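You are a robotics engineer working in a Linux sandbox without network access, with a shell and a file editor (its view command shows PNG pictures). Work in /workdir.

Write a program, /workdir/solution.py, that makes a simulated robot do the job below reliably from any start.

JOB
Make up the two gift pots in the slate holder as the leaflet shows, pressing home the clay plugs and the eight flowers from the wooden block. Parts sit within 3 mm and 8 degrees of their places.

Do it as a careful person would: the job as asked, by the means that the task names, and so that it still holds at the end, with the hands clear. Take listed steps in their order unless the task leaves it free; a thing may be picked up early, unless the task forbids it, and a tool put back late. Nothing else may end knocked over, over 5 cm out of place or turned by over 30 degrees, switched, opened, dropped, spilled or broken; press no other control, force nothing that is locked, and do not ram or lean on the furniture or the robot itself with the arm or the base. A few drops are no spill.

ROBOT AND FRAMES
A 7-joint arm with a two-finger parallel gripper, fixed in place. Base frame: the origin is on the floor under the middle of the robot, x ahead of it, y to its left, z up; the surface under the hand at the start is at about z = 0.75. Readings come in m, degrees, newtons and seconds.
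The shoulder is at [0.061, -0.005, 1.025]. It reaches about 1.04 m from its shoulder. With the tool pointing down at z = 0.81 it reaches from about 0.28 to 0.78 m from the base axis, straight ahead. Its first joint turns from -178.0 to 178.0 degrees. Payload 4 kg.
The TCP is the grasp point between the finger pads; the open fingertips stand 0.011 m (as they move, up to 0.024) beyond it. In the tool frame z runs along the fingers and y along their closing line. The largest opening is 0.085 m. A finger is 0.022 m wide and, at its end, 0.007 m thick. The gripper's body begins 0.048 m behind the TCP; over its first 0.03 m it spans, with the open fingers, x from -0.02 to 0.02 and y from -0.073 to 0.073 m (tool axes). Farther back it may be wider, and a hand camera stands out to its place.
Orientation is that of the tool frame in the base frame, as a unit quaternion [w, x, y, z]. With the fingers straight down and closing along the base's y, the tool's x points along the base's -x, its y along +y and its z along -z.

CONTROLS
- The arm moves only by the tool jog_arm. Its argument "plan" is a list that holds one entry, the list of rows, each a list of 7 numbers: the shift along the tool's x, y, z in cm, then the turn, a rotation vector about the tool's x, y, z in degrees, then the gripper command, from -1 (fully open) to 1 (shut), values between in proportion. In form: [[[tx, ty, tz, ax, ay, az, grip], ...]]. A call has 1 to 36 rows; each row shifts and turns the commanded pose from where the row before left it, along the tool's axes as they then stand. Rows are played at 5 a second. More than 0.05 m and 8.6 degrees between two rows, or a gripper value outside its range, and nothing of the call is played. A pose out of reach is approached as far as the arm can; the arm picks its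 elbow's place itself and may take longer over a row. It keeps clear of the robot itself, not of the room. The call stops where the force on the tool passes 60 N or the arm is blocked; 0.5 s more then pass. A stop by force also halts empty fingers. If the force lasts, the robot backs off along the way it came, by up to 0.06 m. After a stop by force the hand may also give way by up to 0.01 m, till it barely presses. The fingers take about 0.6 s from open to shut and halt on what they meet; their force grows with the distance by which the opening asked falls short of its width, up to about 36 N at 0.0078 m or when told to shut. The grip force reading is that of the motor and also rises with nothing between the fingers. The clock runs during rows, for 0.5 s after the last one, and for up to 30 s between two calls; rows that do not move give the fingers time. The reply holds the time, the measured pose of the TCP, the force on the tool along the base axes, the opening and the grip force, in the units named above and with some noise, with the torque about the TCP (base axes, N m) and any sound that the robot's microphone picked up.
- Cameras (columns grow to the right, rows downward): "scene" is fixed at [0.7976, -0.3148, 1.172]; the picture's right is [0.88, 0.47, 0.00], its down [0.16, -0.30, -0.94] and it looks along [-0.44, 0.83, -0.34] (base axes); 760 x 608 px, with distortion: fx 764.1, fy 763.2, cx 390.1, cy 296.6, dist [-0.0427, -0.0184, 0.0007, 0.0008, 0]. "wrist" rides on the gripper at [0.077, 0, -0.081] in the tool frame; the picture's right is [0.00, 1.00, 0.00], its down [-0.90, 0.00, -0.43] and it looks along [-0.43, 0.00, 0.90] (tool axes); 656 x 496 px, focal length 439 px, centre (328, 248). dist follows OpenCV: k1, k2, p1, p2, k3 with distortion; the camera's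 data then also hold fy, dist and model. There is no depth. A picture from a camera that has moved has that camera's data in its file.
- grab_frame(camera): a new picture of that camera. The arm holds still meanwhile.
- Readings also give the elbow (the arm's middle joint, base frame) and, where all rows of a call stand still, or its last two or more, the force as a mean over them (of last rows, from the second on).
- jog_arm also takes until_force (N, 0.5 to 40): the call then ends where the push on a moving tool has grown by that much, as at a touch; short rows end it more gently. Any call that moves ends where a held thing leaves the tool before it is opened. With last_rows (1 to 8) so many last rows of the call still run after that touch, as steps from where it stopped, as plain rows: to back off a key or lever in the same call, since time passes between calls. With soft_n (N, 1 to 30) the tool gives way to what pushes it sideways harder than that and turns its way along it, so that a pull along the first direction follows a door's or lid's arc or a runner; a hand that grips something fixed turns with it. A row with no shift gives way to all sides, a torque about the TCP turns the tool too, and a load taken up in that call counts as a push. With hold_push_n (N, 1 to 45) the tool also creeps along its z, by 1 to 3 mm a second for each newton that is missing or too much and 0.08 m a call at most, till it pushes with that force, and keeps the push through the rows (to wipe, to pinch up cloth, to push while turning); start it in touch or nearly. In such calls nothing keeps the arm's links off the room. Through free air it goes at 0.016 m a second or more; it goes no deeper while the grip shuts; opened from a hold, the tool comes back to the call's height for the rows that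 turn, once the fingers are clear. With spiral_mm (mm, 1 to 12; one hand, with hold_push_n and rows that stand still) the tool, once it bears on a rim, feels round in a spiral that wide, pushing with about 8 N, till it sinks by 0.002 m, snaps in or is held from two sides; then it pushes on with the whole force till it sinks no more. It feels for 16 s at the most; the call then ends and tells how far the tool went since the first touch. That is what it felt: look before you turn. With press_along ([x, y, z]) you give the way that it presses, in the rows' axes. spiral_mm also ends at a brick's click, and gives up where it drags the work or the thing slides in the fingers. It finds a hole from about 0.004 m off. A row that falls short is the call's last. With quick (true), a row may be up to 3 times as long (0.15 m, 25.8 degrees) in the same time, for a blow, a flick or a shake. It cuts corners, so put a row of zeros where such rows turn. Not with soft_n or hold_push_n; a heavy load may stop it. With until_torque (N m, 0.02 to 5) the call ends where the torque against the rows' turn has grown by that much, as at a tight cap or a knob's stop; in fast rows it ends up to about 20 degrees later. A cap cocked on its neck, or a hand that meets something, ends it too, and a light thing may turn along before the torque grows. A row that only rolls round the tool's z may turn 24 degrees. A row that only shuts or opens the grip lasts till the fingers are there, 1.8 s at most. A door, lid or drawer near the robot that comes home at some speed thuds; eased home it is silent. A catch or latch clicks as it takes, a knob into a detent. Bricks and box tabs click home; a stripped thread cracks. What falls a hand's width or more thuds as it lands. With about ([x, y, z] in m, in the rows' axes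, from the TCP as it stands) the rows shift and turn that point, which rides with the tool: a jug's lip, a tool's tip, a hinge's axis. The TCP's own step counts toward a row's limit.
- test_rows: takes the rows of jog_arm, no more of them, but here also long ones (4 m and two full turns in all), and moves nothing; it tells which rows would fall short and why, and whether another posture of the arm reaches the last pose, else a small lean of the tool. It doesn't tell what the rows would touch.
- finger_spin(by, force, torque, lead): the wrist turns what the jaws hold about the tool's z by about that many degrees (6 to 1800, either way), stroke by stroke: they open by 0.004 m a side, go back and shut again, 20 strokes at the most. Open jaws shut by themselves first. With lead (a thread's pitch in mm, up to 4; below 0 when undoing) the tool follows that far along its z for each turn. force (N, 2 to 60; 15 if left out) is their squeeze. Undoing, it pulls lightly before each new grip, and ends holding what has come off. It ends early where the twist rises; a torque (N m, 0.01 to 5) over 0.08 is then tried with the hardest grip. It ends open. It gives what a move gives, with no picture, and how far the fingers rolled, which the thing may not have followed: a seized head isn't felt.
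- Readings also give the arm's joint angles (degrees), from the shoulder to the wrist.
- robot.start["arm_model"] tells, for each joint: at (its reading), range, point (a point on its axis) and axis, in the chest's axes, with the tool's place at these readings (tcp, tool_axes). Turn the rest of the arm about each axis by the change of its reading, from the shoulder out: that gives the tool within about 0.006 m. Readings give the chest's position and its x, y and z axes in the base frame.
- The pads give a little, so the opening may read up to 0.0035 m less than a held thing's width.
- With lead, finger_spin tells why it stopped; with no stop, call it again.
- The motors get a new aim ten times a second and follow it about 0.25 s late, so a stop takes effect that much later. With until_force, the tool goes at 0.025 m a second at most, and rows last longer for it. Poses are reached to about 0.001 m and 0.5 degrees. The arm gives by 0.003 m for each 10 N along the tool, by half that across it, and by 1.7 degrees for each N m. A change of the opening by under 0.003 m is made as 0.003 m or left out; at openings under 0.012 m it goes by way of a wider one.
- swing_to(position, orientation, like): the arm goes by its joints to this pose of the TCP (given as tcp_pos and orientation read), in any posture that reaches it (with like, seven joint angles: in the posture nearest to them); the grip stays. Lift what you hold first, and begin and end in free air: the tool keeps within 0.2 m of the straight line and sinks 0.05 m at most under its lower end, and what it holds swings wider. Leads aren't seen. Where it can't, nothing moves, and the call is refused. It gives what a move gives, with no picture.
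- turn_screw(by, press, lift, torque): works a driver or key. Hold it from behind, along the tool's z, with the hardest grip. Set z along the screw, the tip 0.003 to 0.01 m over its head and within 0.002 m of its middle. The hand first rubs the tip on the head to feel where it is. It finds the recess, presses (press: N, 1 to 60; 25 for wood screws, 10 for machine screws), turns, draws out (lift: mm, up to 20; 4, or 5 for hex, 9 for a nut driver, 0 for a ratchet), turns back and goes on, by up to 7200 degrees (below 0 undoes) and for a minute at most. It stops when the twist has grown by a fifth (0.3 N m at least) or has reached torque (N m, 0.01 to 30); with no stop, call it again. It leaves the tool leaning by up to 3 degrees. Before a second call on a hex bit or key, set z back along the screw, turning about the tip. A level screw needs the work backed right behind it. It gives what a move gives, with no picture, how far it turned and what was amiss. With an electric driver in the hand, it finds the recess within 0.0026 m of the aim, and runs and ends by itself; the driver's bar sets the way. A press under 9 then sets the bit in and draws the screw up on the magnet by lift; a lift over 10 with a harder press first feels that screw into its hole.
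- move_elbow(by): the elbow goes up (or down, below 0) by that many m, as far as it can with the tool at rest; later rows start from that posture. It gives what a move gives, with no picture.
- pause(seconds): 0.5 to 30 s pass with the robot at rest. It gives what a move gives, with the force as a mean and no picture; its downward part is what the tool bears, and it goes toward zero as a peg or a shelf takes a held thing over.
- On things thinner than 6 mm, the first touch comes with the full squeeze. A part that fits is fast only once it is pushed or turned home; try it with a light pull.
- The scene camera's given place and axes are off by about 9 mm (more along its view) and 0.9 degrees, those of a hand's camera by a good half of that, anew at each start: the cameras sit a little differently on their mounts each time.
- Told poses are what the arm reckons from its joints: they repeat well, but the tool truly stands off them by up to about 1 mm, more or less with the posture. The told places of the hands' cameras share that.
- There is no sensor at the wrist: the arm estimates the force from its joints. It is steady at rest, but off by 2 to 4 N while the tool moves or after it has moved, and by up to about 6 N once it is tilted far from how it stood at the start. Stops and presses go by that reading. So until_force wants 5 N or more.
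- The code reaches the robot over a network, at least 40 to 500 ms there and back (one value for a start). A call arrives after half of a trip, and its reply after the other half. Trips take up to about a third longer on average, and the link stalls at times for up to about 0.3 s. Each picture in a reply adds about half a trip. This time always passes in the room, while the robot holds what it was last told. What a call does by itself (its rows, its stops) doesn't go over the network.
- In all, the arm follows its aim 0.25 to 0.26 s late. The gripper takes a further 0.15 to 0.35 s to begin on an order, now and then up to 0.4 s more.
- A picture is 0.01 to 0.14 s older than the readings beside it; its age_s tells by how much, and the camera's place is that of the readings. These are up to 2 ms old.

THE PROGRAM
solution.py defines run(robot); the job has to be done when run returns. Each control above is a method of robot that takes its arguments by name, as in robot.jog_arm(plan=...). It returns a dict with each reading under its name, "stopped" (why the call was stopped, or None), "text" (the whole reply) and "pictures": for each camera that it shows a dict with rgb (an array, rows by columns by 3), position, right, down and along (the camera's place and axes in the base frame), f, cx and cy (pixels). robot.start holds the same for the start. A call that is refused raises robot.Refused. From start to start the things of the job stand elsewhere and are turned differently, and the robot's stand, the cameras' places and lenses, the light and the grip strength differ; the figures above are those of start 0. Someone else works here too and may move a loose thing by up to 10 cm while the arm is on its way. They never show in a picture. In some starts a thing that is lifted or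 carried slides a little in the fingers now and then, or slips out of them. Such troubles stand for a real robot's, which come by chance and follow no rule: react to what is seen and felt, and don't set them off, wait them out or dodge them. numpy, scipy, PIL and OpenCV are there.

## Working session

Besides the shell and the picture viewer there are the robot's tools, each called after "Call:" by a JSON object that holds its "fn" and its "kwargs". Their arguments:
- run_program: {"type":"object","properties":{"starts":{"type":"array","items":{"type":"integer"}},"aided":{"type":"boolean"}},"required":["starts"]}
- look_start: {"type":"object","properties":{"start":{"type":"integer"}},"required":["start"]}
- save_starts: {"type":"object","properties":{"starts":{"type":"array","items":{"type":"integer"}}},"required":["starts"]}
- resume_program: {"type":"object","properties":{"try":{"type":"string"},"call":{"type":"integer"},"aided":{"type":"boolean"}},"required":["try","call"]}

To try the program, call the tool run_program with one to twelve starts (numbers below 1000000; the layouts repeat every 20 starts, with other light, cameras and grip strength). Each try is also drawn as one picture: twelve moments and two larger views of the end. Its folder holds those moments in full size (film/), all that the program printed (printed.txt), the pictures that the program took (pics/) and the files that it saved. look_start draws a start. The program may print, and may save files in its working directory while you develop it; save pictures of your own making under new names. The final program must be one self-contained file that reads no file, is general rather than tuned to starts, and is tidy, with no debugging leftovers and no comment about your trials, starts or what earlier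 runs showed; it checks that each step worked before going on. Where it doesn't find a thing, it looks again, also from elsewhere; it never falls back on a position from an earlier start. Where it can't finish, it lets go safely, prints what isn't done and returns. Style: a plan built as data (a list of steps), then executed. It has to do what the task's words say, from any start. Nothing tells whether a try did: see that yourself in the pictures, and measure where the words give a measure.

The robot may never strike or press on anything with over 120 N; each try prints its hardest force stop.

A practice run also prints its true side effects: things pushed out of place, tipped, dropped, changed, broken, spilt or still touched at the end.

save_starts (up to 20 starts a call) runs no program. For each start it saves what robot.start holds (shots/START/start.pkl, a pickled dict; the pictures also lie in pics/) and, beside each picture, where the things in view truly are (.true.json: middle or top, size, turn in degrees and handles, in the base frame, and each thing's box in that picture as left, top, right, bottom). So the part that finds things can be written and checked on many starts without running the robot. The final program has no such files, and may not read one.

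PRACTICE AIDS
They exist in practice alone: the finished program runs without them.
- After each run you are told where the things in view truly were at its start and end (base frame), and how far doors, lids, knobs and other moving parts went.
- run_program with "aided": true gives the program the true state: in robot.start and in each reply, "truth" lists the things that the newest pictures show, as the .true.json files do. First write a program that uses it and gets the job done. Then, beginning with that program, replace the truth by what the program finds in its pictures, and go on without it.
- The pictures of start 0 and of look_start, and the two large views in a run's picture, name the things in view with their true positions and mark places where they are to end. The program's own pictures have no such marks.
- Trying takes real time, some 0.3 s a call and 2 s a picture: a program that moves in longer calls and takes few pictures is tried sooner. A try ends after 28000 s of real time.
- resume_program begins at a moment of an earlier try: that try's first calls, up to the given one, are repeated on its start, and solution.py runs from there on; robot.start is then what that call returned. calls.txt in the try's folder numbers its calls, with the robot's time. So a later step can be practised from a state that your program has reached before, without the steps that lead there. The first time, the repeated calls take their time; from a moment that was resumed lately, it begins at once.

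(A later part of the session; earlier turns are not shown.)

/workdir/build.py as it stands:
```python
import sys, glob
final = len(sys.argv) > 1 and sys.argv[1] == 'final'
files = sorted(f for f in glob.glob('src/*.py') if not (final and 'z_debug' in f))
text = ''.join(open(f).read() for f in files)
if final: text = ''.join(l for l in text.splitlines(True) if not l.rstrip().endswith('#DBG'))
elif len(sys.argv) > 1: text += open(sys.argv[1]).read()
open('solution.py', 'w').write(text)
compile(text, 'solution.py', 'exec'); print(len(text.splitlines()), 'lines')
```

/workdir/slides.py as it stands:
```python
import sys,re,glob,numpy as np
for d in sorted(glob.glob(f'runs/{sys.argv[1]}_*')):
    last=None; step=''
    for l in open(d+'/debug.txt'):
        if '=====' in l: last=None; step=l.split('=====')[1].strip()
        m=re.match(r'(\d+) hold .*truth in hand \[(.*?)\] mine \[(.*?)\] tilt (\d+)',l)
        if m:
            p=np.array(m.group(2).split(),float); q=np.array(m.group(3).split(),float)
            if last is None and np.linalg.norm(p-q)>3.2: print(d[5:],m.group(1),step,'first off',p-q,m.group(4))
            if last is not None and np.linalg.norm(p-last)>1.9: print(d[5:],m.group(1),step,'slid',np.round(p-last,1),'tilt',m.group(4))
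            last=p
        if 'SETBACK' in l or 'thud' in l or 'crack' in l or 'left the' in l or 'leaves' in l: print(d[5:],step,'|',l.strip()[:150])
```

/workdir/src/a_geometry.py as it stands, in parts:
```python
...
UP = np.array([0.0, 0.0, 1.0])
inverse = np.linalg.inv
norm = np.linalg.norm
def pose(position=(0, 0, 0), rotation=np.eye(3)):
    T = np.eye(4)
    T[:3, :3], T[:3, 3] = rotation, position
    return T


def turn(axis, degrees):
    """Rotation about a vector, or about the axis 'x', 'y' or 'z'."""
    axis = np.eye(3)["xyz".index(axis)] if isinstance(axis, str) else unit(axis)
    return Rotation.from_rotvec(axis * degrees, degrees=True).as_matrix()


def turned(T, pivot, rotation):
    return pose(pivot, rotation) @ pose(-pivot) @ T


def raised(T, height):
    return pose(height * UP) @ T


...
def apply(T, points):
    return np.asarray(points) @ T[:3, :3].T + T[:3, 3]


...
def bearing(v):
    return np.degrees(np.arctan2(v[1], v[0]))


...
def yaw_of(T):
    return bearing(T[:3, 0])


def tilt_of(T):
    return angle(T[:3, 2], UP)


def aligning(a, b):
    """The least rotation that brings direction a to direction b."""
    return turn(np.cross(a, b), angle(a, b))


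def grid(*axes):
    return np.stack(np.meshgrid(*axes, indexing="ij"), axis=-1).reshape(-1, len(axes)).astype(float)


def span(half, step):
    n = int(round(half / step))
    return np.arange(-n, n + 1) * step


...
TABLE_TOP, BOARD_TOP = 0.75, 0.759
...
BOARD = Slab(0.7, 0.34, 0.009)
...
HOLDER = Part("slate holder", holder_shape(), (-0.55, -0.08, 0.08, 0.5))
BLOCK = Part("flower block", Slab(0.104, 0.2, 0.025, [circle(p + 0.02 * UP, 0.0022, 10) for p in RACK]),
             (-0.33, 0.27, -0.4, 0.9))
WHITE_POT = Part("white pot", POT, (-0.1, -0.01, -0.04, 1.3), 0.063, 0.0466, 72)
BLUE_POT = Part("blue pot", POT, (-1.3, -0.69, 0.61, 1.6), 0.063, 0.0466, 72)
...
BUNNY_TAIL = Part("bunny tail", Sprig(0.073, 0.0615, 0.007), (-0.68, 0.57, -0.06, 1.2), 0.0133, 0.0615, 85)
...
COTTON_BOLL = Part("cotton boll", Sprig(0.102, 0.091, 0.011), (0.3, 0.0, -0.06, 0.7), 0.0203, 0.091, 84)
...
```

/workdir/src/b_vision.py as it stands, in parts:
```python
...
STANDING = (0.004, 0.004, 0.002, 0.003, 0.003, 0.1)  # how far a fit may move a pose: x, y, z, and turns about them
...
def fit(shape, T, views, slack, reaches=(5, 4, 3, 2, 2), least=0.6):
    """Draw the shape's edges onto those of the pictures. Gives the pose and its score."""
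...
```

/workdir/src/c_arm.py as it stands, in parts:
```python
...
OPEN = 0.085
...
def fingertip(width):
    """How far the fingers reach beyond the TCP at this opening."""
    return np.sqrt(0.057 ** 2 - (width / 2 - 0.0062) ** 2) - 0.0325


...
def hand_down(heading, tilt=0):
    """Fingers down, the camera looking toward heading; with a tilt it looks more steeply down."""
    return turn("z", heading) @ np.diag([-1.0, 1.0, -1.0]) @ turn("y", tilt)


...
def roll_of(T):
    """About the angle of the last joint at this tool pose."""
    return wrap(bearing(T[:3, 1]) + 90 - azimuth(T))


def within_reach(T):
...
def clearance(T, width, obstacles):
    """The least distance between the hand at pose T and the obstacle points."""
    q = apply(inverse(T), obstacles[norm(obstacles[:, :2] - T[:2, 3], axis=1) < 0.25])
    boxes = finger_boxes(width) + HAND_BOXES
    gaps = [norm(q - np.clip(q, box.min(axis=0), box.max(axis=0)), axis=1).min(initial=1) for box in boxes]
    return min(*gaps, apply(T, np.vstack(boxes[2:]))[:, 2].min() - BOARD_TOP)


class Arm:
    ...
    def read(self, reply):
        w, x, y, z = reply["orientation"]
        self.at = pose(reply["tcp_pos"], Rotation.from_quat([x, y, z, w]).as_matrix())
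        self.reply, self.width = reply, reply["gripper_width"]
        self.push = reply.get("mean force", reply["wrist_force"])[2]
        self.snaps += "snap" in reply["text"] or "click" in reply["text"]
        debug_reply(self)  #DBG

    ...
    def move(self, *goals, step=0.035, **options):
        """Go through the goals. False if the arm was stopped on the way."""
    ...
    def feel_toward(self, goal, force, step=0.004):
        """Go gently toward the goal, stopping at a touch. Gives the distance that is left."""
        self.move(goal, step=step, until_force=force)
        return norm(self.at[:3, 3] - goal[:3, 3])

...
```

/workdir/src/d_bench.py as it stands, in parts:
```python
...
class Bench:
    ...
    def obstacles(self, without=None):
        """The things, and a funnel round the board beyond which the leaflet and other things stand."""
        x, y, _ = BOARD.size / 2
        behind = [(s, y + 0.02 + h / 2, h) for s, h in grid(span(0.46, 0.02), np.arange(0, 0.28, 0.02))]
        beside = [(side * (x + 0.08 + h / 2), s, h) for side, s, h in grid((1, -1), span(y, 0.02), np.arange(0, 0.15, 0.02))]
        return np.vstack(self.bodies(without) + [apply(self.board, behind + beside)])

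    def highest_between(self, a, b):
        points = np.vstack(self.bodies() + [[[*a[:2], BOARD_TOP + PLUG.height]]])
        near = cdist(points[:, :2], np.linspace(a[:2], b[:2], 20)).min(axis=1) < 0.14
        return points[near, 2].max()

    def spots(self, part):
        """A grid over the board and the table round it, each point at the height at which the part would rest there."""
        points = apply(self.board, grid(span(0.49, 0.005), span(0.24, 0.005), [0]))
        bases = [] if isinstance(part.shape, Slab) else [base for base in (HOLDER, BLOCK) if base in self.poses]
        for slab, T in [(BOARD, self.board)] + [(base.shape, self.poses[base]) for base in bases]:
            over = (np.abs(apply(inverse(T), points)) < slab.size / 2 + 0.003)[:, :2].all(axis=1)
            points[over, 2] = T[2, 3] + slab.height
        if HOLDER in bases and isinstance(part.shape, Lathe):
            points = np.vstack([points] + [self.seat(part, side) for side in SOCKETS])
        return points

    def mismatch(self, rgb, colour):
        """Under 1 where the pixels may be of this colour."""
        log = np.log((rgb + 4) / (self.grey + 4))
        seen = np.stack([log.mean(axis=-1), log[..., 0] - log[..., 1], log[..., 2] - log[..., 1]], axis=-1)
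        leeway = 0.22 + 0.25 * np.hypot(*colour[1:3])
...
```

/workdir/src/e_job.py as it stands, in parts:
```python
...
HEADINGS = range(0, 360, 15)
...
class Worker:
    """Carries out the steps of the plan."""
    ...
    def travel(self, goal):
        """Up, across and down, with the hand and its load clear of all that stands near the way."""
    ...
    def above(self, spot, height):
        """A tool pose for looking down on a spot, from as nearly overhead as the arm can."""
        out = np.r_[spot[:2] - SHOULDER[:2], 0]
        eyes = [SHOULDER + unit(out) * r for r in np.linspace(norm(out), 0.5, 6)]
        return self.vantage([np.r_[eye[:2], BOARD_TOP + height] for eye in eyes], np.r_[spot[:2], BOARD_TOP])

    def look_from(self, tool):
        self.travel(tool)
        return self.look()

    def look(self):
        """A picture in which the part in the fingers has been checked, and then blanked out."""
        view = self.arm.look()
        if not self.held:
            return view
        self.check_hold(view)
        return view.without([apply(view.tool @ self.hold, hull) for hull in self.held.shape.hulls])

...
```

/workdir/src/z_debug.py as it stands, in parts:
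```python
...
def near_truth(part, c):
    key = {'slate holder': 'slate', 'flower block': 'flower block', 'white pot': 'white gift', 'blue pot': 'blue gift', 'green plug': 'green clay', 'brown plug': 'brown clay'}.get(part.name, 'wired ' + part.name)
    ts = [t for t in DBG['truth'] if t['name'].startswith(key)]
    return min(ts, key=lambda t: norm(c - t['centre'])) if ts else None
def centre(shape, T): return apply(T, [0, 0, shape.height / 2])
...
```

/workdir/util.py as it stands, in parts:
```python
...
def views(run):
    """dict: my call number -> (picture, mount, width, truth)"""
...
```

```bash
cd /workdir; python3 slides.py 020; python3 slides.py 019; grep -n "=====" runs/020_start80/debug.txt
```

```text
020_start80 37 white pot into the left socket slid [15.4  0.3 11.4] tilt 0
020_start80 green plug into the white pot | 64 SETBACK the fingers did not get the green plug
020_start80 110 brown plug into the blue pot first off [5.4 0.8 0.2] 0
020_start80 brown plug into the blue pot | 112 SETBACK the brown plug does not go in
020_start80 bunny tail into the green plug, back right | 193   jog 411 [536.  320.9 993.8] F [-1.7 -2.1 2] w 6.8 g 0 J3 -6.4 J7 9.7 heard: thud stopped in row 12: the held thing left the tool; the commanded 
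020_start80 bunny tail into the green plug, back right | 193 SETBACK the arm was stopped on its way
020_start80 bunny tail into the green plug, back right | 196 SETBACK the bunny tail slipped out of the fingers
020_start80 211 bunny tail into the green plug, back right first off [-2.1 -2.5  0.9] 68
020_start80 bunny tail into the green plug, back right | 227 SETBACK the green plug does not stay in sight
020_start80 230 bunny tail into the green plug, back right first off [-2.6  0.1  2.2] 68
020_start80 bunny tail into the green plug, back right | 246 SETBACK the green plug does not stay in sight
020_start80 249 bunny tail into the green plug, back right first off [-3.2  0.1  2.9] 69
020_start80 bunny tail into the green plug, back right | 265 SETBACK the green plug does not stay in sight
020_start80 clear the hand | 268   jog 587 [336.1 508.9 973.6] F [1.6 -1.9 0.2] w 5.6 g 0.1 J3 37.9 J7 -15.3 heard: thud stopped in row 15: the held thing left the tool; the comma
020_start80 clear the hand | 268 SETBACK the arm was stopped on its way
020_start80 clear the hand | 272 SETBACK the bunny tail slipped out of the fingers
019_start69 265 cotton boll into the green plug, middle slid [ 0.2 -3.3 -0.4] tilt 6
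019_start69 cotton boll into the green plug, middle | 271 SETBACK the cotton boll does not go in
019_start69 274 cotton boll into the green plug, middle first off [-0.8 -8.  -5. ] 12
019_start69 cotton boll into the green plug, middle | 282 SETBACK the cotton boll does not go in
019_start69 285 cotton boll into the green plug, middle first off [ 0.5 -1.5 -5.2] 3
019_start69 287 cotton boll into the green plug, middle slid [ 0.2 -2.3  0.4] tilt 4
019_start69 cotton boll into the green plug, middle | 293 SETBACK the cotton boll does not go in
019_start69 297 clear the hand first off [ 0.7 -2.1 -4.5] 3
019_start71 37 blue pot into the right socket first off [ 3.   0.2 -2.4] 0
019_start72 33 white pot into the left socket slid [15.8 -0.3 10.6] tilt 0
019_start74 256 cotton boll into the green plug, middle first off [-2.7  0.8 -1.9] 2
019_start75 33 white pot into the left socket slid [16.1  0.   8.8] tilt 0
019_start75 240 statice into the brown plug, back right slid [-0.6  2.4 -1. ] tilt 6
019_start76 305 straw flower into the brown plug, middle slid [-0.1  3.1 -1.5] tilt 6
019_start76 straw flower into the brown plug, middle | 311 SETBACK the straw flower does not go in
019_start76 314 straw flower into the brown plug, middle first off [-2.2  5.4 -3.7] 9
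019_start78 108 bunny tail into the green plug, front first off [-2.1  0.4 -2.8] 1
019_start78 134 bunny tail into the green plug, back left first off [-3.2  0.5 -3.1] 1
019_start78 bunny tail into the green plug, back left | 146 SETBACK the bunny tail does not go in
019_start78 bunny tail into the green plug, back left | 157 SETBACK the bunny tail does not go in
019_start78 bunny tail into the green plug, back left | 168 SETBACK the bunny tail does not go in
019_start78 172 clear the hand first off [-0.2  0.3 -3.4] 6
019_start79 106 bunny tail into the green plug, front first off [ 2.5 -0.8 -2.2] 1
019_start79 110 bunny tail into the green plug, front slid [-0.9  2.3 -0.4] tilt 1
019_start80 33 white pot into the left socket slid [16.9 -0.8 10.9] tilt 0
019_start80 blue pot into the right socket | 46 SETBACK out of reach
019_start80 blue pot into the right socket | 47 SETBACK out of reach
019_start80 blue pot into the right socket | 48 SETBACK out of reach
2:0 ===== look over the bench
18:7 ===== true up the camera
26:11 ===== count the flowers
32:13 ===== find the holder's front
38:15 ===== white pot into the left socket
79:43 ===== blue pot into the right socket
103:58 ===== green plug into the white pot
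115:66 ===== green plug into the white pot
146:85 ===== press the green plug home
167:101 ===== brown plug into the blue pot
187:113 ===== brown plug into the blue pot
202:121 ===== press the brown plug home
221:135 ===== bunny tail into the green plug, front
260:160 ===== bunny tail into the green plug, back left
298:184 ===== bunny tail into the green plug, back right
314:194 ===== bunny tail into the green plug, back right
321:198 ===== bunny tail into the green plug, back right
383:228 ===== bunny tail into the green plug, back right
428:247 ===== bunny tail into the green plug, back right
473:266 ===== clear the hand
479:269 ===== clear the hand
486:274 ===== clear the hand
```

```bash
cd /workdir; awk '$1>=100 && $1<=120' runs/020_start80/debug.txt | cut -c1-230; echo; awk '$1>=176 && $1<=215' runs/020_start80/debug.txt | cut -c1-230
```

```text
100   jog 237 [503.2 442.5 903.6] F [-0.8 -1.3 0.5] w 0 g 33.9 J3 11.2 J7 5
101   direct 0.882 searched 0.881
101 fit green plug [0.5043 0.4443 0.8025] yaw -6.6 tilt 0.1 score 0.882 err [0.3 -0.7 0.5] 0.45 0
101 sits green plug [ 1.2866 -0.7549  0.9226] -0.719
101 ===== brown plug into the blue pot
102   jog 240 [503.1 442.5 903.4] F [-0.8 -1.3 0.5] w 71.6 g 0 J3 11.2 J7 5
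102 choose [0.3049 0.7508 0.8237] roll 3.06 lean 20 gap 0.047 cost 2.53
103   jog 244 [304.9 750.2 894.6] F [0 -1.2 0.8] w 71.6 g 0.1 J3 3.6 J7 5.1
104   direct 0.834 searched 0.835
104 fit brown plug [0.3053 0.7534 0.7875] yaw -36.9 tilt 0.0 score 0.834 err [0.3 -0.6 -0.5] 0.0581 0
105   jog 246 [299.8 731.7 871.7] F [1.2 -1.8 -0.4] w 71.6 g 0 J3 4.8 J7 6.4
106   jog 249 [303.3 749.1 825.2] F [0.4 -0.8 -1.5] w 71.6 g 0.1 J3 4.4 J7 6.7
107   jog 252 [303.3 748.9 825.1] F [0.3 -0.8 -1.5] w 48.8 g 41.4 J3 4.5 J7 6.7
108   jog 254 [303.6 748.9 844.9] F [-0.8 -1.5 -1.5] w 48.8 g 41.2 J3 4.1 J7 6.8
108 choose [0.6018 0.4357 0.8432] roll -52.5 lean 19.9 gap 0.00119 cost 12.9
109   jog 259 [601.4 435.  922.8] F [0.1 -1.8 0.4] w 48.8 g 41.4 J3 31.1 J7 -51.8
110 fit brown plug [0.603  0.434  0.8833] yaw -124.1 tilt 10.0 score 0.534 err [-4 1 -1.7] 1.91 0
110 hold brown plug [-27.2 0 61.8] change [-9.3 0.1 -1.8] 10.4 truth in hand [-7.5 0.7 37.5] mine [-12.9 -0.1 37.3] tilt 0
110   direct 0.756 searched 0.638
110 fit slate holder [0.5551 0.4393 0.7714] yaw -5.7 tilt 0.1 score 0.756 err [1.1 -0.7 -2.6] 0.277 0
111   jog 261 [599.6 435.5 893.3] F [0.1 -2.1 0.3] w 48.8 g 40.8 J3 37.3 J7 -60.4
112   jog 264 [597.7 436.9 851. ] F [-2.7 0.1 -2.3] w 48.8 g 41.5 J3 36.5 J7 -61.7 stopped in row 13: the force on the tool changed by as much as was ask
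112 SETBACK the brown plug does not go in
113   jog 267 [598.6 436.2 949.5] F [-1.2 0 -0.1] w 48.8 g 41 J3 37.2 J7 -58.9
113 ===== brown plug into the blue pot
113 choose [0.6091 0.4267 0.8429] roll 67.4 lean 30.3 gap 0.00176 cost 10.2
114   jog 272 [608.9 426.8 923. ] F [1.9 -0.1 -1.7] w 48.8 g 40.7 J3 -31.5 J7 76
115 fit brown plug [0.6062 0.4366 0.8859] yaw -6.6 tilt 7.6 score 0.699 err [0.2 -0.4 -1.1] 0.435 9
115 hold brown plug [-20.5 -0 63.5] change [6.7 -0 1.8] 7.66 truth in hand [-8.9 0.1 36.5] mine [-9.5 -0 37.4] tilt 9
115   direct 0.824 searched 0.824
115 fit slate holder [0.5546 0.4396 0.7721] yaw -5.8 tilt 0.1 score 0.824 err [0.6 -0.4 -1.9] 0.172 0
116   jog 274 [607.6 428.8 893.7] F [0.2 -1.9 -2.1] w 48.8 g 40.8 J3 -27.5 J7 73.6
117   jog 278 [607.5 429.1 847.1] F [-0.8 -1.2 1.3] w 48.8 g 41.6 J3 -27 J7 74.5 stopped in row 14: the force on the tool changed by as much as was ask
118   jog 279 [607.5 429.1 847.1] F [-0.9 -1.2 1.1] w 48.8 g 41.3 J3 -27 J7 74.5
119   jog 281 [608.2 428.9 846.5] F [-0.3 0.7 0.7] w 60.8 g 0 J3 -27.2 J7 74.8
120   jog 283 [607.9 429.1 916.8] F [-0.3 -0.6 -0.6] w 60.8 g 0.1 J3 -27.4 J7 72.8

176   jog 380 [492.7 454.9 893.4] F [-0.8 -1.4 -0.4] w 13.2 g 27.1 J3 -19.4 J7 59
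177   jog 381 [493.5 455.5 893.7] F [-3.6 -1.8 2.2] w 13.2 g 26.8 J3 -19.4 J7 59.1
178   jog 382 [493.8 454.5 893.3] F [-1.8 0 5.6] w 13.2 g 26.3 J3 -19.8 J7 59.8
179   jog 384 [493.3 454.7 893.2] F [-0.6 -0.1 5.3] w 13.2 g 26.2 J3 -19.5 J7 59
180   jog 385 [493.3 454.8 893. ] F [0.5 0.1 7.6] w 13.2 g 26.7 J3 -19.4 J7 59
181   jog 386 [492.8 455.1 892.2] F [0.8 -0.8 8] w 13.2 g 27.2 J3 -19.4 J7 58.9 heard: snap
181 depth 14.7 snap 1
182   jog 389 [492.9 454.8 892.2] F [1.2 -0.9 0.1] w 25.6 g 0 J3 -19.4 J7 58.9
183   jog 391 [492.5 454.4 956.1] F [0.7 -0.8 0.6] w 25.6 g 0.2 J3 -19.7 J7 60.1
184 head 1
184 ===== bunny tail into the green plug, back right
185   jog 393 [492.5 454.3 955.8] F [0.6 -0.8 0.5] w 33.6 g 0.1 J3 -19.7 J7 60.2
185 choose [0.5698 0.2077 0.8399] roll 67.8 lean 0.000115 gap 0.0195 cost 4.33
186   jog 398 [569.4 207.6 929.9] F [-0.5 1 -0.3] w 33.6 g 0 J3 -15.5 J7 60.5
187   direct 0.892 searched 0.756
187 fit flower block [0.6429 0.2419 0.7705] yaw 136.7 tilt 0.0 score 0.892 err [0.9 -0.1 -0.5] 0.667 0
188   jog 400 [569.9 207.7 890.1] F [0.6 2.4 0.7] w 33.6 g 0 J3 -15.1 J7 59.8
189   jog 403 [569.8 208.1 838.9] F [-0.6 0.2 0.9] w 33.6 g 0 J3 -14.3 J7 58.5
190   jog 406 [569.4 207.8 839.2] F [-0.6 0.1 0.9] w 14 g 23.5 J3 -14.3 J7 58.4
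191   jog 408 [569.6 207.8 867.8] F [0.5 0.9 -0.2] w 14 g 22.8 J3 -14.9 J7 58.9
192 hold bunny tail [-0.1 0 76.2] change [0 0 0] 0.000115 truth in hand [0.1 -0.6 38.8] mine [0 0 39.7] tilt 1
192 choose [0.5185 0.4509 0.8925] roll -20.3 lean 0.000115 gap 0.00452 cost 3.93
192 choose [0.5185 0.3759 1.    ] roll -15.1 lean 0.000115 gap 0.0954 cost 0.863
193   jog 411 [536.  320.9 993.8] F [-1.7 -2.1 2] w 6.8 g 0 J3 -6.4 J7 9.7 heard: thud stopped in row 12: the held thing left the tool; the commanded pose is
193 SETBACK the arm was stopped on its way
194   jog 412 [536.1 320.8 993.4] F [-1.9 -1.9 1.3] w 6.8 g 0.1 J3 -6.4 J7 9.8
194 ===== bunny tail into the green plug, back right
194 choose [0.5185 0.4509 0.8925] roll -20.3 lean 0.000115 gap 0.00452 cost 3.66
194 choose [0.5185 0.3759 1.    ] roll -15.1 lean 0.000115 gap 0.0954 cost 0.588
195   jog 415 [ 518.3  376.  1000.4] F [-1.7 1 0.7] w 6.8 g 0 J3 -1.6 J7 -15.8
196 SETBACK the bunny tail slipped out of the fingers
197   jog 418 [ 518.3  376.  1000.5] F [-1.6 0.9 0.7] w 26.8 g 0 J3 -1.6 J7 -15.8
198   jog 419 [ 518.3  376.  1000.5] F [-1.7 1 0.7] w 26.8 g 0.1 J3 -1.6 J7 -15.8
198 ===== bunny tail into the green plug, back right
198 choose [0.6089 0.2328 1.0529] roll -7.98 lean 25 gap 0.195 cost 0.0762
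199   jog 422 [ 609.3  232.7 1052.5] F [0.3 -1.5 0.6] w 26.8 g 0 J3 2.3 J7 -10.7
200   direct 0.873 searched 0.873
200 fit flower block [0.6431 0.242  0.7704] yaw 136.7 tilt 0.0 score 0.873 err [1.1 -0 -0.6] 0.667 0
200 rack [cot sta sta str sta]
200 choose [0.489  0.3575 1.0529] roll -9.81 lean 25 gap 0.158 cost 0.06
201   jog 426 [ 489.5  358.  1052.8] F [1.2 0.7 -0.1] w 26.8 g 0 J3 -2.7 J7 -18.3
202 find bunny tail [0.804 0.681 0]
203   jog 428 [ 489.6  358.  1052.9] F [-0.5 0.8 0.6] w 35.6 g 0 J3 -2.9 J7 -17.6
203 choose [0.5905 0.3088 0.7851] roll -5.51 lean 16 gap 0 cost 77.3
204   jog 432 [590.3 308.  855. ] F [-0.8 1.4 0.4] w 35.6 g 0.1 J3 -1.9 J7 -5.6
205   direct 0.643 searched 0.643
205 fit bunny tail [0.5637 0.2963 0.7636] yaw 24.8 tilt 85.0 score 0.643 err [2.7 0.3 0.6] -17.2 85
206   jog 434 [602.1 315.1 833.3] F [-0.7 1.5 1.1] w 35.6 g 0.1 J3 -1.7 J7 -5
207   jog 438 [591.3 308.1 786.5] F [-3 1.3 1.6] w 35.6 g 0 J3 -1.9 J7 -5
208   jog 440 [591.6 307.6 786.4] F [-0.8 -0.2 -0.8] w 12.8 g 25.4 J3 -1.8 J7 -5
209   jog 442 [591.1 307.7 805.7] F [0 0.8 1.6] w 12.8 g 25.2 J3 -1.9 J7 -5.1
209 choose [0.5043 0.4392 0.8852] roll -5.48 lean 67.4 gap 0 cost 30
209 choose [0.5293 0.4642 1.    ] roll -5.45 lean 0.000115 gap 0.0894 cost 4.94
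210   jog 446 [ 527.6  463.7 1001.3] F [-0.5 -1.1 1] w 12.8 g 26.9 J3 -2.7 J7 -5.9
211 hold bunny tail [-56.6 -0.1 43.4] change [-0 -0 -0] 0.000115 truth in hand [-24.7 -2.5 31.2] mine [-22.6 -0 30.3] tilt 68
211 tip [321.7 408. ] [-18.1   0.4] gain 27.5 level 0.368
211 hold bunny tail [-56.3 -7.2 43] change [0.3 -7.1 -0.5] 6.65 truth in hand [-24.7 -2.5 31.2] mine [-22.4 -2.9 30.1] tilt 68
211 choose [0.503  0.441  0.8851] roll -10.1 lean 67.8 gap 0 cost 30.1
212   jog 451 [503.  441.1 944.7] F [1.8 -2.5 0.8] w 12.8 g 26.3 J3 51.7 J7 -31
213 hold bunny tail [-56.3 -7.2 43] change [-0 -0 0] 0.000115 truth in hand [-24.9 -2.9 30.5] mine [-22.4 -2.9 30.1] tilt 1
213   direct 0.433 searched 0.137
213 fit green plug [0.5051 0.4452 0.8026] yaw -7.0 tilt 0.1 score 0.433 err [1.1 0.2 0.6] 0.991 0
213 choose [0.5241 0.422  1.1329] roll -12.3 lean 25 gap 0.228 cost 0.073
214   jog 456 [ 523.4  422.  1132.9] F [0.2 -0.8 2] w 12.8 g 26.1 J3 17.9 J7 -10.6
215 hold bunny tail [-56.3 -7.2 43] change [-0 0 0] 0.000115 truth in hand [-24.9 -3 31.2] mine [-22.4 -2.9 30.1] tilt 44
215 find slate holder [0.789 0.33 0.291]
215 choose [0.5043 0.4414 0.8861] roll -10 lean 67.8 gap 0 cost 30.1
```

```bash
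cd /workdir; grep -n "board\|true up\|mount" runs/020_start80/debug.txt | head; sed -n 205,213p runs/020_start80/calls.txt | cut -c1-150; python3 - <<'E'
from util import *
V=views('020_start80')
p,m,w,t=V[211]
print(np.round(m,5).tolist())
for x in t: print(x['name'],x['centre'],x.get('yaw'),x.get('tilt'),x.get('size'))
E
```

```text
3:0 mount 0.96 [-0.0009  0.0029 -0.0041]
11:7 board [0.4636 0.4156 0.7492] 136 0.533
18:7 ===== true up the camera
25:11 true up [ 0.125  -0.2266  0.    ]
205 432.7 s grab_frame
206 434.3 s jog_arm
207 437.7 s jog_arm
208 440.4 s jog_arm
209 442.0 s jog_arm
210 446.2 s jog_arm
211 446.4 s grab_frame
212 451.4 s jog_arm
213 451.6 s grab_frame
[[-0.00224, -0.90026, -0.43534, 0.0761], [0.99999, 3e-05, -0.00521, 0.00311], [0.00471, -0.43535, 0.90025, -0.08512], [0.0, 0.0, 0.0, 1.0]]
slate pot holder [0.554, 0.44, 0.774] -6.0 0 [0.21, 0.084, 0.03]
white gift pot [0.504, 0.445, 0.796] 45.0 0 [0.064, 0.064, 0.054]
blue gift pot [0.608, 0.435, 0.796] 86.0 0 [0.064, 0.064, 0.054]
green clay plug [0.504, 0.445, 0.802] -128.0 0 [0.049, 0.049, 0.057]
wired bunny tail [0.507, 0.45, 0.97] 81.0 68 [0.014, 0.014, 0.073]
wired bunny tail [0.502, 0.43, 0.854] -25.0 0 [0.014, 0.014, 0.073]
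wired bunny tail [0.492, 0.454, 0.854] 44.0 0 [0.014, 0.014, 0.073]
wired cotton boll [0.717, 0.275, 0.815] -43.0 2 [0.022, 0.022, 0.102]
brown clay plug [0.608, 0.435, 0.802] 113.0 0 [0.049, 0.049, 0.057]
wired statice sprig [0.613, 0.166, 0.798] -44.0 0 [0.016, 0.016, 0.068]
wired statice sprig [0.604, 0.243, 0.798] -44.0 1 [0.016, 0.016, 0.068]
wired statice sprig [0.682, 0.238, 0.798] -44.0 0 [0.016, 0.016, 0.068]
wired straw flower [0.673, 0.317, 0.814] -44.0 2 [0.022, 0.022, 0.101]
grey project board [0.461, 0.414, 0.754] -44.0 0 [0.7, 0.34, 0.009]
gift pot pair leaflet [0.682, 0.612, 0.883] -45.0 0 [0.42, 0.193, 0.265]
flower block [0.643, 0.241, 0.771] -44.0 0 [0.104, 0.2, 0.025]
```

View /workdir/runs/020_start80/film.png

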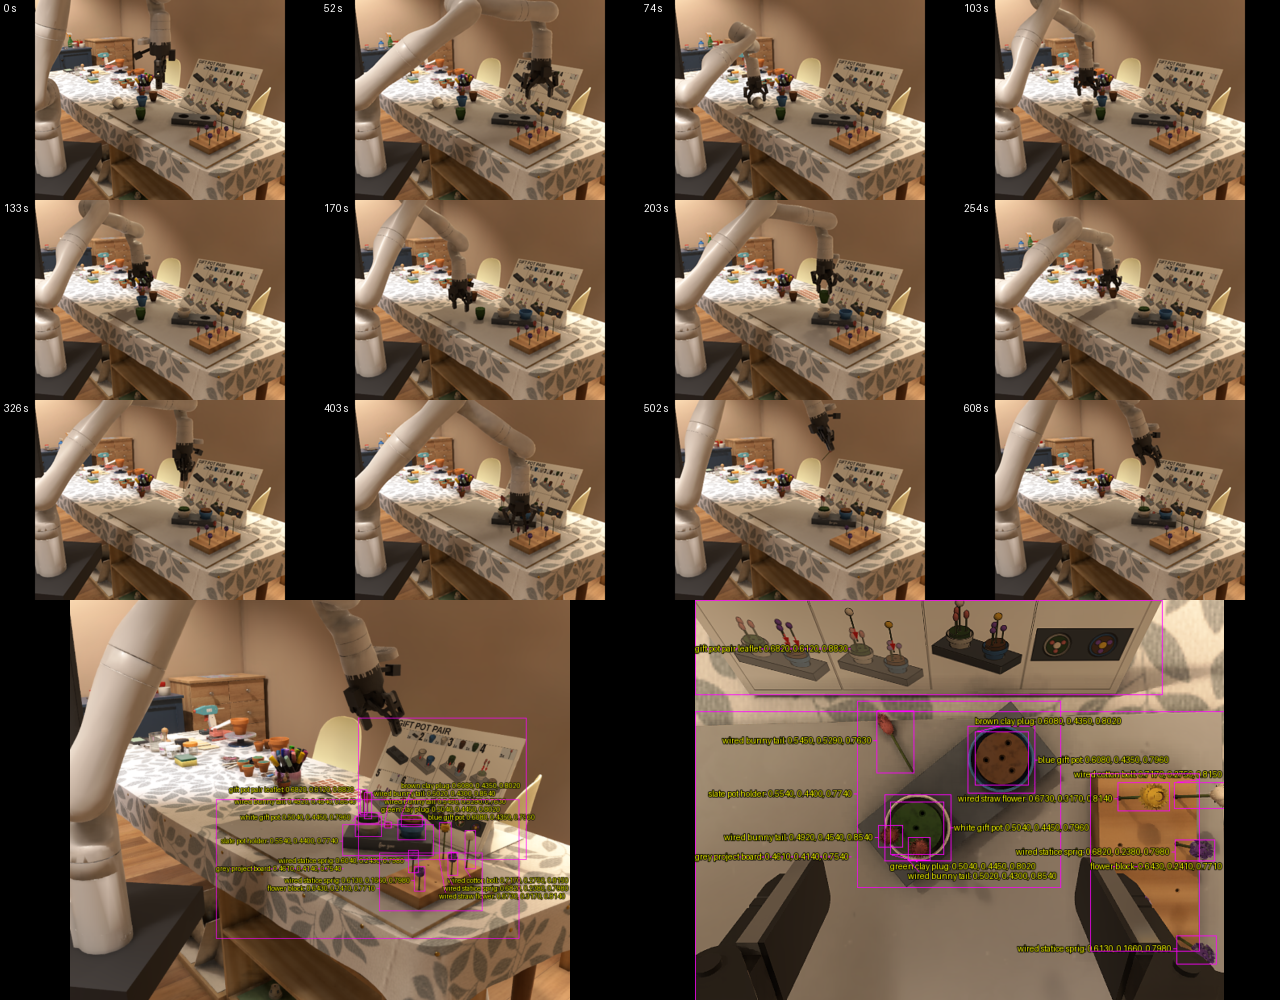

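```bash
cd /workdir; cat > exp.py <<'E'

def run(robot):
    w = Worker(robot); arm, bench = w.arm, w.bench
    arm.mount = np.array([[-0.00224, -0.90026, -0.43534, 0.0761], [0.99999, 3e-05, -0.00521, 0.00311], [0.00471, -0.43535, 0.90025, -0.08512], [0.0, 0.0, 0.0, 1.0]])
    bench.board = pose([0.4636, 0.4156, 0.75], turn('z', -44))
    bench.poses = {HOLDER: pose([0.554, 0.44, 0.759], turn('z', -6)), BLOCK: pose([0.643, 0.241, 0.759], turn('z', 136)),
                   WHITE_POT: pose([0.504, 0.445, 0.769]), BLUE_POT: pose([0.608, 0.435, 0.769])}
    bench.rack = {i: COTTON_BOLL for i in range(8)}
    bench.planted = {(WHITE_POT, 'middle'): BUNNY_TAIL}
    arm.grip = 1 - 2 * (0.0133 + 0.0042 - 0.0096) / OPEN
    flower = w.held = BUNNY_TAIL
    head = np.array([0, 0, fingertip(0.0133) - 0.0074]); tip = np.array([-0.0566, 0, 0.0434])
    w.hold = pose(tip, aligning(UP, head - tip))
    def info(tag):
        v = arm.look(); t = near_truth(flower, arm.at[:3, 3])
        print(tag, 'F', np.round(arm.reply['wrist_force'], 1), 'w %.1f' % (arm.width * 1000), 'truth tilt', t['tilt'], 'in hand', np.round(apply(inverse(arm.at), t['centre']) * 1000, 1), 'mine', np.round(centre(flower.shape, w.hold) * 1000, 1), 'tilt %.0f' % tilt_of(arm.at @ w.hold))
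    info('start')
    stem = -w.hold[:3, 2]; bend = np.degrees(np.arctan2(stem[0], stem[2])); print('bend', bend)
    slant = np.sign(bend) * 30
    hold0 = w.hold
    def stage(spot, heading, s):
        H = turned(hold0, head, turn('y', -(1 - s) * bend))
        R = hand_down(heading, s * (slant - bend))
        return pose(spot - R @ H[:3, 3], R), H
    spots = apply(bench.board, grid(span(0.28, 0.04), span(0.12, 0.04), [BOARD.height]))
    best_ = None
    obstacles = bench.obstacles()
    for spot in spots:
        for heading in HEADINGS:
            Ts = [stage(spot, heading, s)[0] for s in (1, 0.5, 0)]
            if all(within_reach(T) for T in Ts):
                c = norm(spot - arm.at[:3, 3]) + abs(roll_of(Ts[0])) / 400
                if (best_ is None or c < best_[0]) and min(clearance(T, 0.0133, obstacles) for T in Ts) > 0.02 and norm(obstacles[:, :2] - spot[:2], axis=1).min() > 0.06:
                    best_ = (c, spot, heading)
    _, spot, heading = best_; print(best_)
    T1 = stage(spot, heading, 1)[0]
    w.travel(raised(T1, 0.012)); info('over')
    left = arm.feel_toward(raised(T1, -0.006), 6, step=0.0015); print('left', left); info('touch')
    spot = (arm.at @ hold0)[:3, 3]; print(spot)
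    for s in (0.8, 0.6, 0.4, 0.2, 0):
        T, w.hold = stage(spot, heading, s)
        arm.move(T, step=0.004); info('s %.1f' % s)
    arm.move(raised(arm.at, 0.05)); info('up')
E
python3 build.py exp.py
```

```text
1361 lines
```

Call:
{"fn": "resume_program", "kwargs": {"try": "020_start80", "call": 209, "aided": true}}

```text
start 80: the program ran to its end; ended at 464 s after 18 calls; force stops 0; side effects: gift tail is still touched; picture: runs/021_start80/film.png
truly, at the start (base frame, m): slate pot holder middle [0.554, 0.44, 0.774], turned -6.0 degrees; white gift pot middle [0.122, 0.634, 0.776], turned -173.0 degrees; blue gift pot middle [0.254, 0.657, 0.786], turned 122.0 degrees; green clay plug middle [0.288, 0.454, 0.788], turned -130.0 degrees; wired bunny tail middle [0.569, 0.208, 0.801], turned -44.0 degrees; wired bunny tail middle [0.647, 0.203, 0.801], turned -44.0 degrees; wired bunny tail middle [0.638, 0.281, 0.801], turned -44.0 degrees; wired cotton boll middle [0.715, 0.275, 0.815], turned -43.0 degrees; brown clay plug middle [0.305, 0.754, 0.788], turned 83.0 degrees; wired statice sprig middle [0.613, 0.167, 0.798], turned -44.0 degrees; wired statice sprig middle [0.603, 0.244, 0.798], turned -44.0 degrees; wired statice sprig middle [0.681, 0.239, 0.798], turned -44.0 degrees; wired straw flower middle [0.671, 0.316, 0.814], turned -44.0 degrees; flower block middle [0.642, 0.242, 0.771], turned -44.0 degrees; grey project board middle [0.461, 0.414, 0.754], turned -44.0 degrees
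truly, at the end (base frame, m): slate pot holder middle [0.554, 0.44, 0.774], turned -6.0 degrees; white gift pot middle [0.504, 0.445, 0.796], turned 45.0 degrees; blue gift pot middle [0.608, 0.435, 0.796], turned 86.0 degrees; green clay plug middle [0.504, 0.445, 0.802], turned -128.0 degrees; wired bunny tail middle [0.528, 0.322, 0.858], turned 79.0 degrees; wired bunny tail middle [0.502, 0.43, 0.854], turned -25.0 degrees; wired bunny tail middle [0.492, 0.454, 0.854], turned 44.0 degrees; wired cotton boll middle [0.717, 0.275, 0.815], turned -43.0 degrees; brown clay plug middle [0.608, 0.435, 0.802], turned 113.0 degrees; wired statice sprig middle [0.613, 0.166, 0.798], turned -44.0 degrees; wired statice sprig middle [0.604, 0.243, 0.798], turned -44.0 degrees; wired statice sprig middle [0.682, 0.238, 0.798], turned -44.0 degrees; wired straw flower middle [0.673, 0.317, 0.814], turned -44.0 degrees; flower block middle [0.643, 0.241, 0.771], turned -44.0 degrees; grey project board middle [0.461, 0.414, 0.754], turned -44.0 degrees; gift pot pair leaflet middle [0.682, 0.612, 0.883], turned -45.0 degrees
start F [0.  0.8 1.6] w 12.8 truth tilt 85 in hand [-24.9  -0.   31. ] mine [-23.5   0.   28. ] tilt 81
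bend -65.07590967279259
(np.float64(0.07730783118936627), array([0.5499, 0.3322, 0.759 ]), 210)
over F [ 3.3 -1.8  0.9] w 12.8 truth tilt 34 in hand [-25.   -3.1  31.1] mine [-23.5   0.   28. ] tilt 30
left 0.005678341849724833
touch F [ 0.4 -2.7  2.1] w 12.8 truth tilt 38 in hand [-25.8  -3.8  29. ] mine [-23.5   0.   28. ] tilt 29
[0.5514 0.3335 0.7583]
s 0.8 F [2.5 0.3 1.5] w 12.8 truth tilt 46 in hand [-25.8  -3.2  29. ] mine [-20.4   0.   33. ] tilt 24
s 0.6 F [ 0.8 -0.3  0. ] w 12.8 truth tilt 53 in hand [-26.2  -3.5  28.5] mine [-16.3   0.   37.2] tilt 18
s 0.4 F [-0.5  1.6 -0.4] w 12.8 truth tilt 60 in hand [-25.7  -3.8  29.3] mine [-11.4   0.   40.4] tilt 12
s 0.2 F [ 0.7 -0.6  0.1] w 12.8 truth tilt 66 in hand [-26.   -3.4  29.6] mine [-5.8  0.  42.3] tilt 6
s 0.0 F [-1.1  0.5  2. ] w 12.8 truth tilt 73 in hand [-26.1  -3.5  29.1] mine [ 0.  0. 43.] tilt 0
up F [-1.4  2.1  1.1] w 12.8 truth tilt 73 in hand [-25.8  -2.5  29.6] mine [ 0.  0. 43.] tilt 0
```

```bash
cd /workdir; python3 - <<'E'
s=open('exp.py').read()
i=s.index("    spots = apply")
s=s[:i]+'''    x, y, _ = BOARD.size / 2
    edges = [(s, side * y, 0, side) for s in span(x - 0.04, 0.03) for side in (1, -1)] + [(side * x, s, side, 0) for s in span(y - 0.04, 0.03) for side in (1, -1)]
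    best_ = None
    obstacles = bench.obstacles()
    for px, py, nx, ny in edges:
        n = bench.board[:3, :3] @ [nx, ny, 0]
        spot = apply(bench.board, [px, py, 0.003])
        heading = bearing(n * np.sign(bend))
        Ts = [stage(spot, heading, s)[0] for s in (1, 0.5, 0)]
        if all(within_reach(T) for T in Ts):
            c = norm(spot - arm.at[:3, 3]) + abs(roll_of(Ts[0])) / 400
            if (best_ is None or c < best_[0]) and min(clearance(T, 0.0133, obstacles) for T in Ts) > 0.015:
                best_ = (c, spot, heading, n, (px, py))
    _, spot, heading, n, p = best_; print(best_)
    view = w.look_from(w.above(spot - 0.05 * n, 0.3))
    B, score = fit(BOARD, bench.board, [view], STANDING, (8, 6, 4, 3, 2), least=0.1); print(B[:3, 3], yaw_of(B), score)
    spot = apply(B, [*p, 0]); spot[2] = TABLE_TOP + 0.003
    T1 = stage(spot + 0.01 * n, heading, 1)[0]
    w.travel(raised(T1, 0.02)); info('over')
    arm.move(T1, step=0.01); info('down')
    for s in (1, 0.8, 0.6, 0.4, 0.2, 0):
        T, w.hold = stage(spot, heading, s)
        arm.move(T, step=0.004); info('s %.1f' % s)
    arm.move(raised(arm.at, 0.05)); info('up')
'''
open('exp.py','w').write(s)
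E
python3 build.py exp.py
```

```text
1366 lines
```

Call:
{"fn": "resume_program", "kwargs": {"try": "020_start80", "call": 209, "aided": true}}

```text
start 80: the program ran to its end; ended at 470 s after 22 calls; force stops 0; side effects: gift tail is still touched; picture: runs/022_start80/film.png
truly, at the start (base frame, m): slate pot holder middle [0.554, 0.44, 0.774], turned -6.0 degrees; white gift pot middle [0.122, 0.634, 0.776], turned -173.0 degrees; blue gift pot middle [0.254, 0.657, 0.786], turned 122.0 degrees; green clay plug middle [0.288, 0.454, 0.788], turned -130.0 degrees; wired bunny tail middle [0.569, 0.208, 0.801], turned -44.0 degrees; wired bunny tail middle [0.647, 0.203, 0.801], turned -44.0 degrees; wired bunny tail middle [0.638, 0.281, 0.801], turned -44.0 degrees; wired cotton boll middle [0.715, 0.275, 0.815], turned -43.0 degrees; brown clay plug middle [0.305, 0.754, 0.788], turned 83.0 degrees; wired statice sprig middle [0.613, 0.167, 0.798], turned -44.0 degrees; wired statice sprig middle [0.603, 0.244, 0.798], turned -44.0 degrees; wired statice sprig middle [0.681, 0.239, 0.798], turned -44.0 degrees; wired straw flower middle [0.671, 0.316, 0.814], turned -44.0 degrees; flower block middle [0.642, 0.242, 0.771], turned -44.0 degrees; grey project board middle [0.461, 0.414, 0.754], turned -44.0 degrees
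truly, at the end (base frame, m): slate pot holder middle [0.554, 0.44, 0.774], turned -6.0 degrees; white gift pot middle [0.504, 0.445, 0.796], turned 45.0 degrees; blue gift pot middle [0.608, 0.435, 0.796], turned 86.0 degrees; green clay plug middle [0.504, 0.445, 0.802], turned -128.0 degrees; wired bunny tail middle [0.165, 0.611, 0.836], turned 158.0 degrees; wired bunny tail middle [0.502, 0.43, 0.854], turned -25.0 degrees; wired bunny tail middle [0.492, 0.454, 0.854], turned 44.0 degrees; wired cotton boll middle [0.717, 0.275, 0.815], turned -43.0 degrees; brown clay plug middle [0.608, 0.435, 0.802], turned 113.0 degrees; wired statice sprig middle [0.613, 0.166, 0.798], turned -44.0 degrees; wired statice sprig middle [0.604, 0.243, 0.798], turned -44.0 degrees; wired statice sprig middle [0.682, 0.238, 0.798], turned -44.0 degrees; wired straw flower middle [0.673, 0.317, 0.814], turned -44.0 degrees; statice sprig middle [0.206, 0.841, 0.793], turned -135.0 degrees; small cotton boll middle [0.196, 0.846, 0.788], turned -135.0 degrees; seed head middle [0.219, 0.85, 0.794], turned -135.0 degrees
start F [0.  0.8 1.6] w 12.8 truth tilt 85 in hand [-24.9  -0.   31. ] mine [-23.5   0.   28. ] tilt 81
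bend -65.07590967279259
(np.float64(0.6608890381512085), array([0.1702, 0.6156, 0.753 ]), np.float64(-43.99999999999999), array([-0.7193,  0.6947,  0.    ]), (np.float64(-0.35), np.float64(-0.06)))
[0.4622 0.4154 0.7489] -43.28297658647836 0.743138585753623
over F [-0.4  0.6 -1.5] w 12.8 truth tilt 34 in hand [-24.9  -0.2  30.3] mine [-23.5   0.   28. ] tilt 30
down F [ 1.  -2.7 -0.7] w 12.8 truth tilt 34 in hand [-24.6  -0.9  30.7] mine [-23.5   0.   28. ] tilt 30
s 1.0 F [0.3 0.8 0.5] w 12.8 truth tilt 32 in hand [-24.9  -0.6  31.3] mine [-23.5   0.   28. ] tilt 30
s 0.8 F [-0.9  0.4  1.4] w 12.8 truth tilt 24 in hand [-21.7  -0.5  36. ] mine [-20.4   0.   33. ] tilt 24
s 0.6 F [-2.2  2.6  4.1] w 12.8 truth tilt 17 in hand [-17.2  -0.8  40.8] mine [-16.3   0.   37.2] tilt 18
s 0.4 F [-1.7  0.4  6.1] w 12.8 truth tilt 10 in hand [-11.8  -1.1  43.8] mine [-11.4   0.   40.4] tilt 12
s 0.2 F [ 0.  -0.1  3.7] w 12.8 truth tilt 3 in hand [-6.8 -0.6 45.3] mine [-5.8  0.  42.3] tilt 6
s 0.0 F [-0.4  0.8  3.4] w 12.8 truth tilt 5 in hand [-0.4 -0.9 45.4] mine [ 0.  0. 43.] tilt 0
up F [-2.1 -0.4  1.1] w 12.8 truth tilt 6 in hand [ 0.3 -0.4 44.7] mine [ 0.  0. 43.] tilt 0
```

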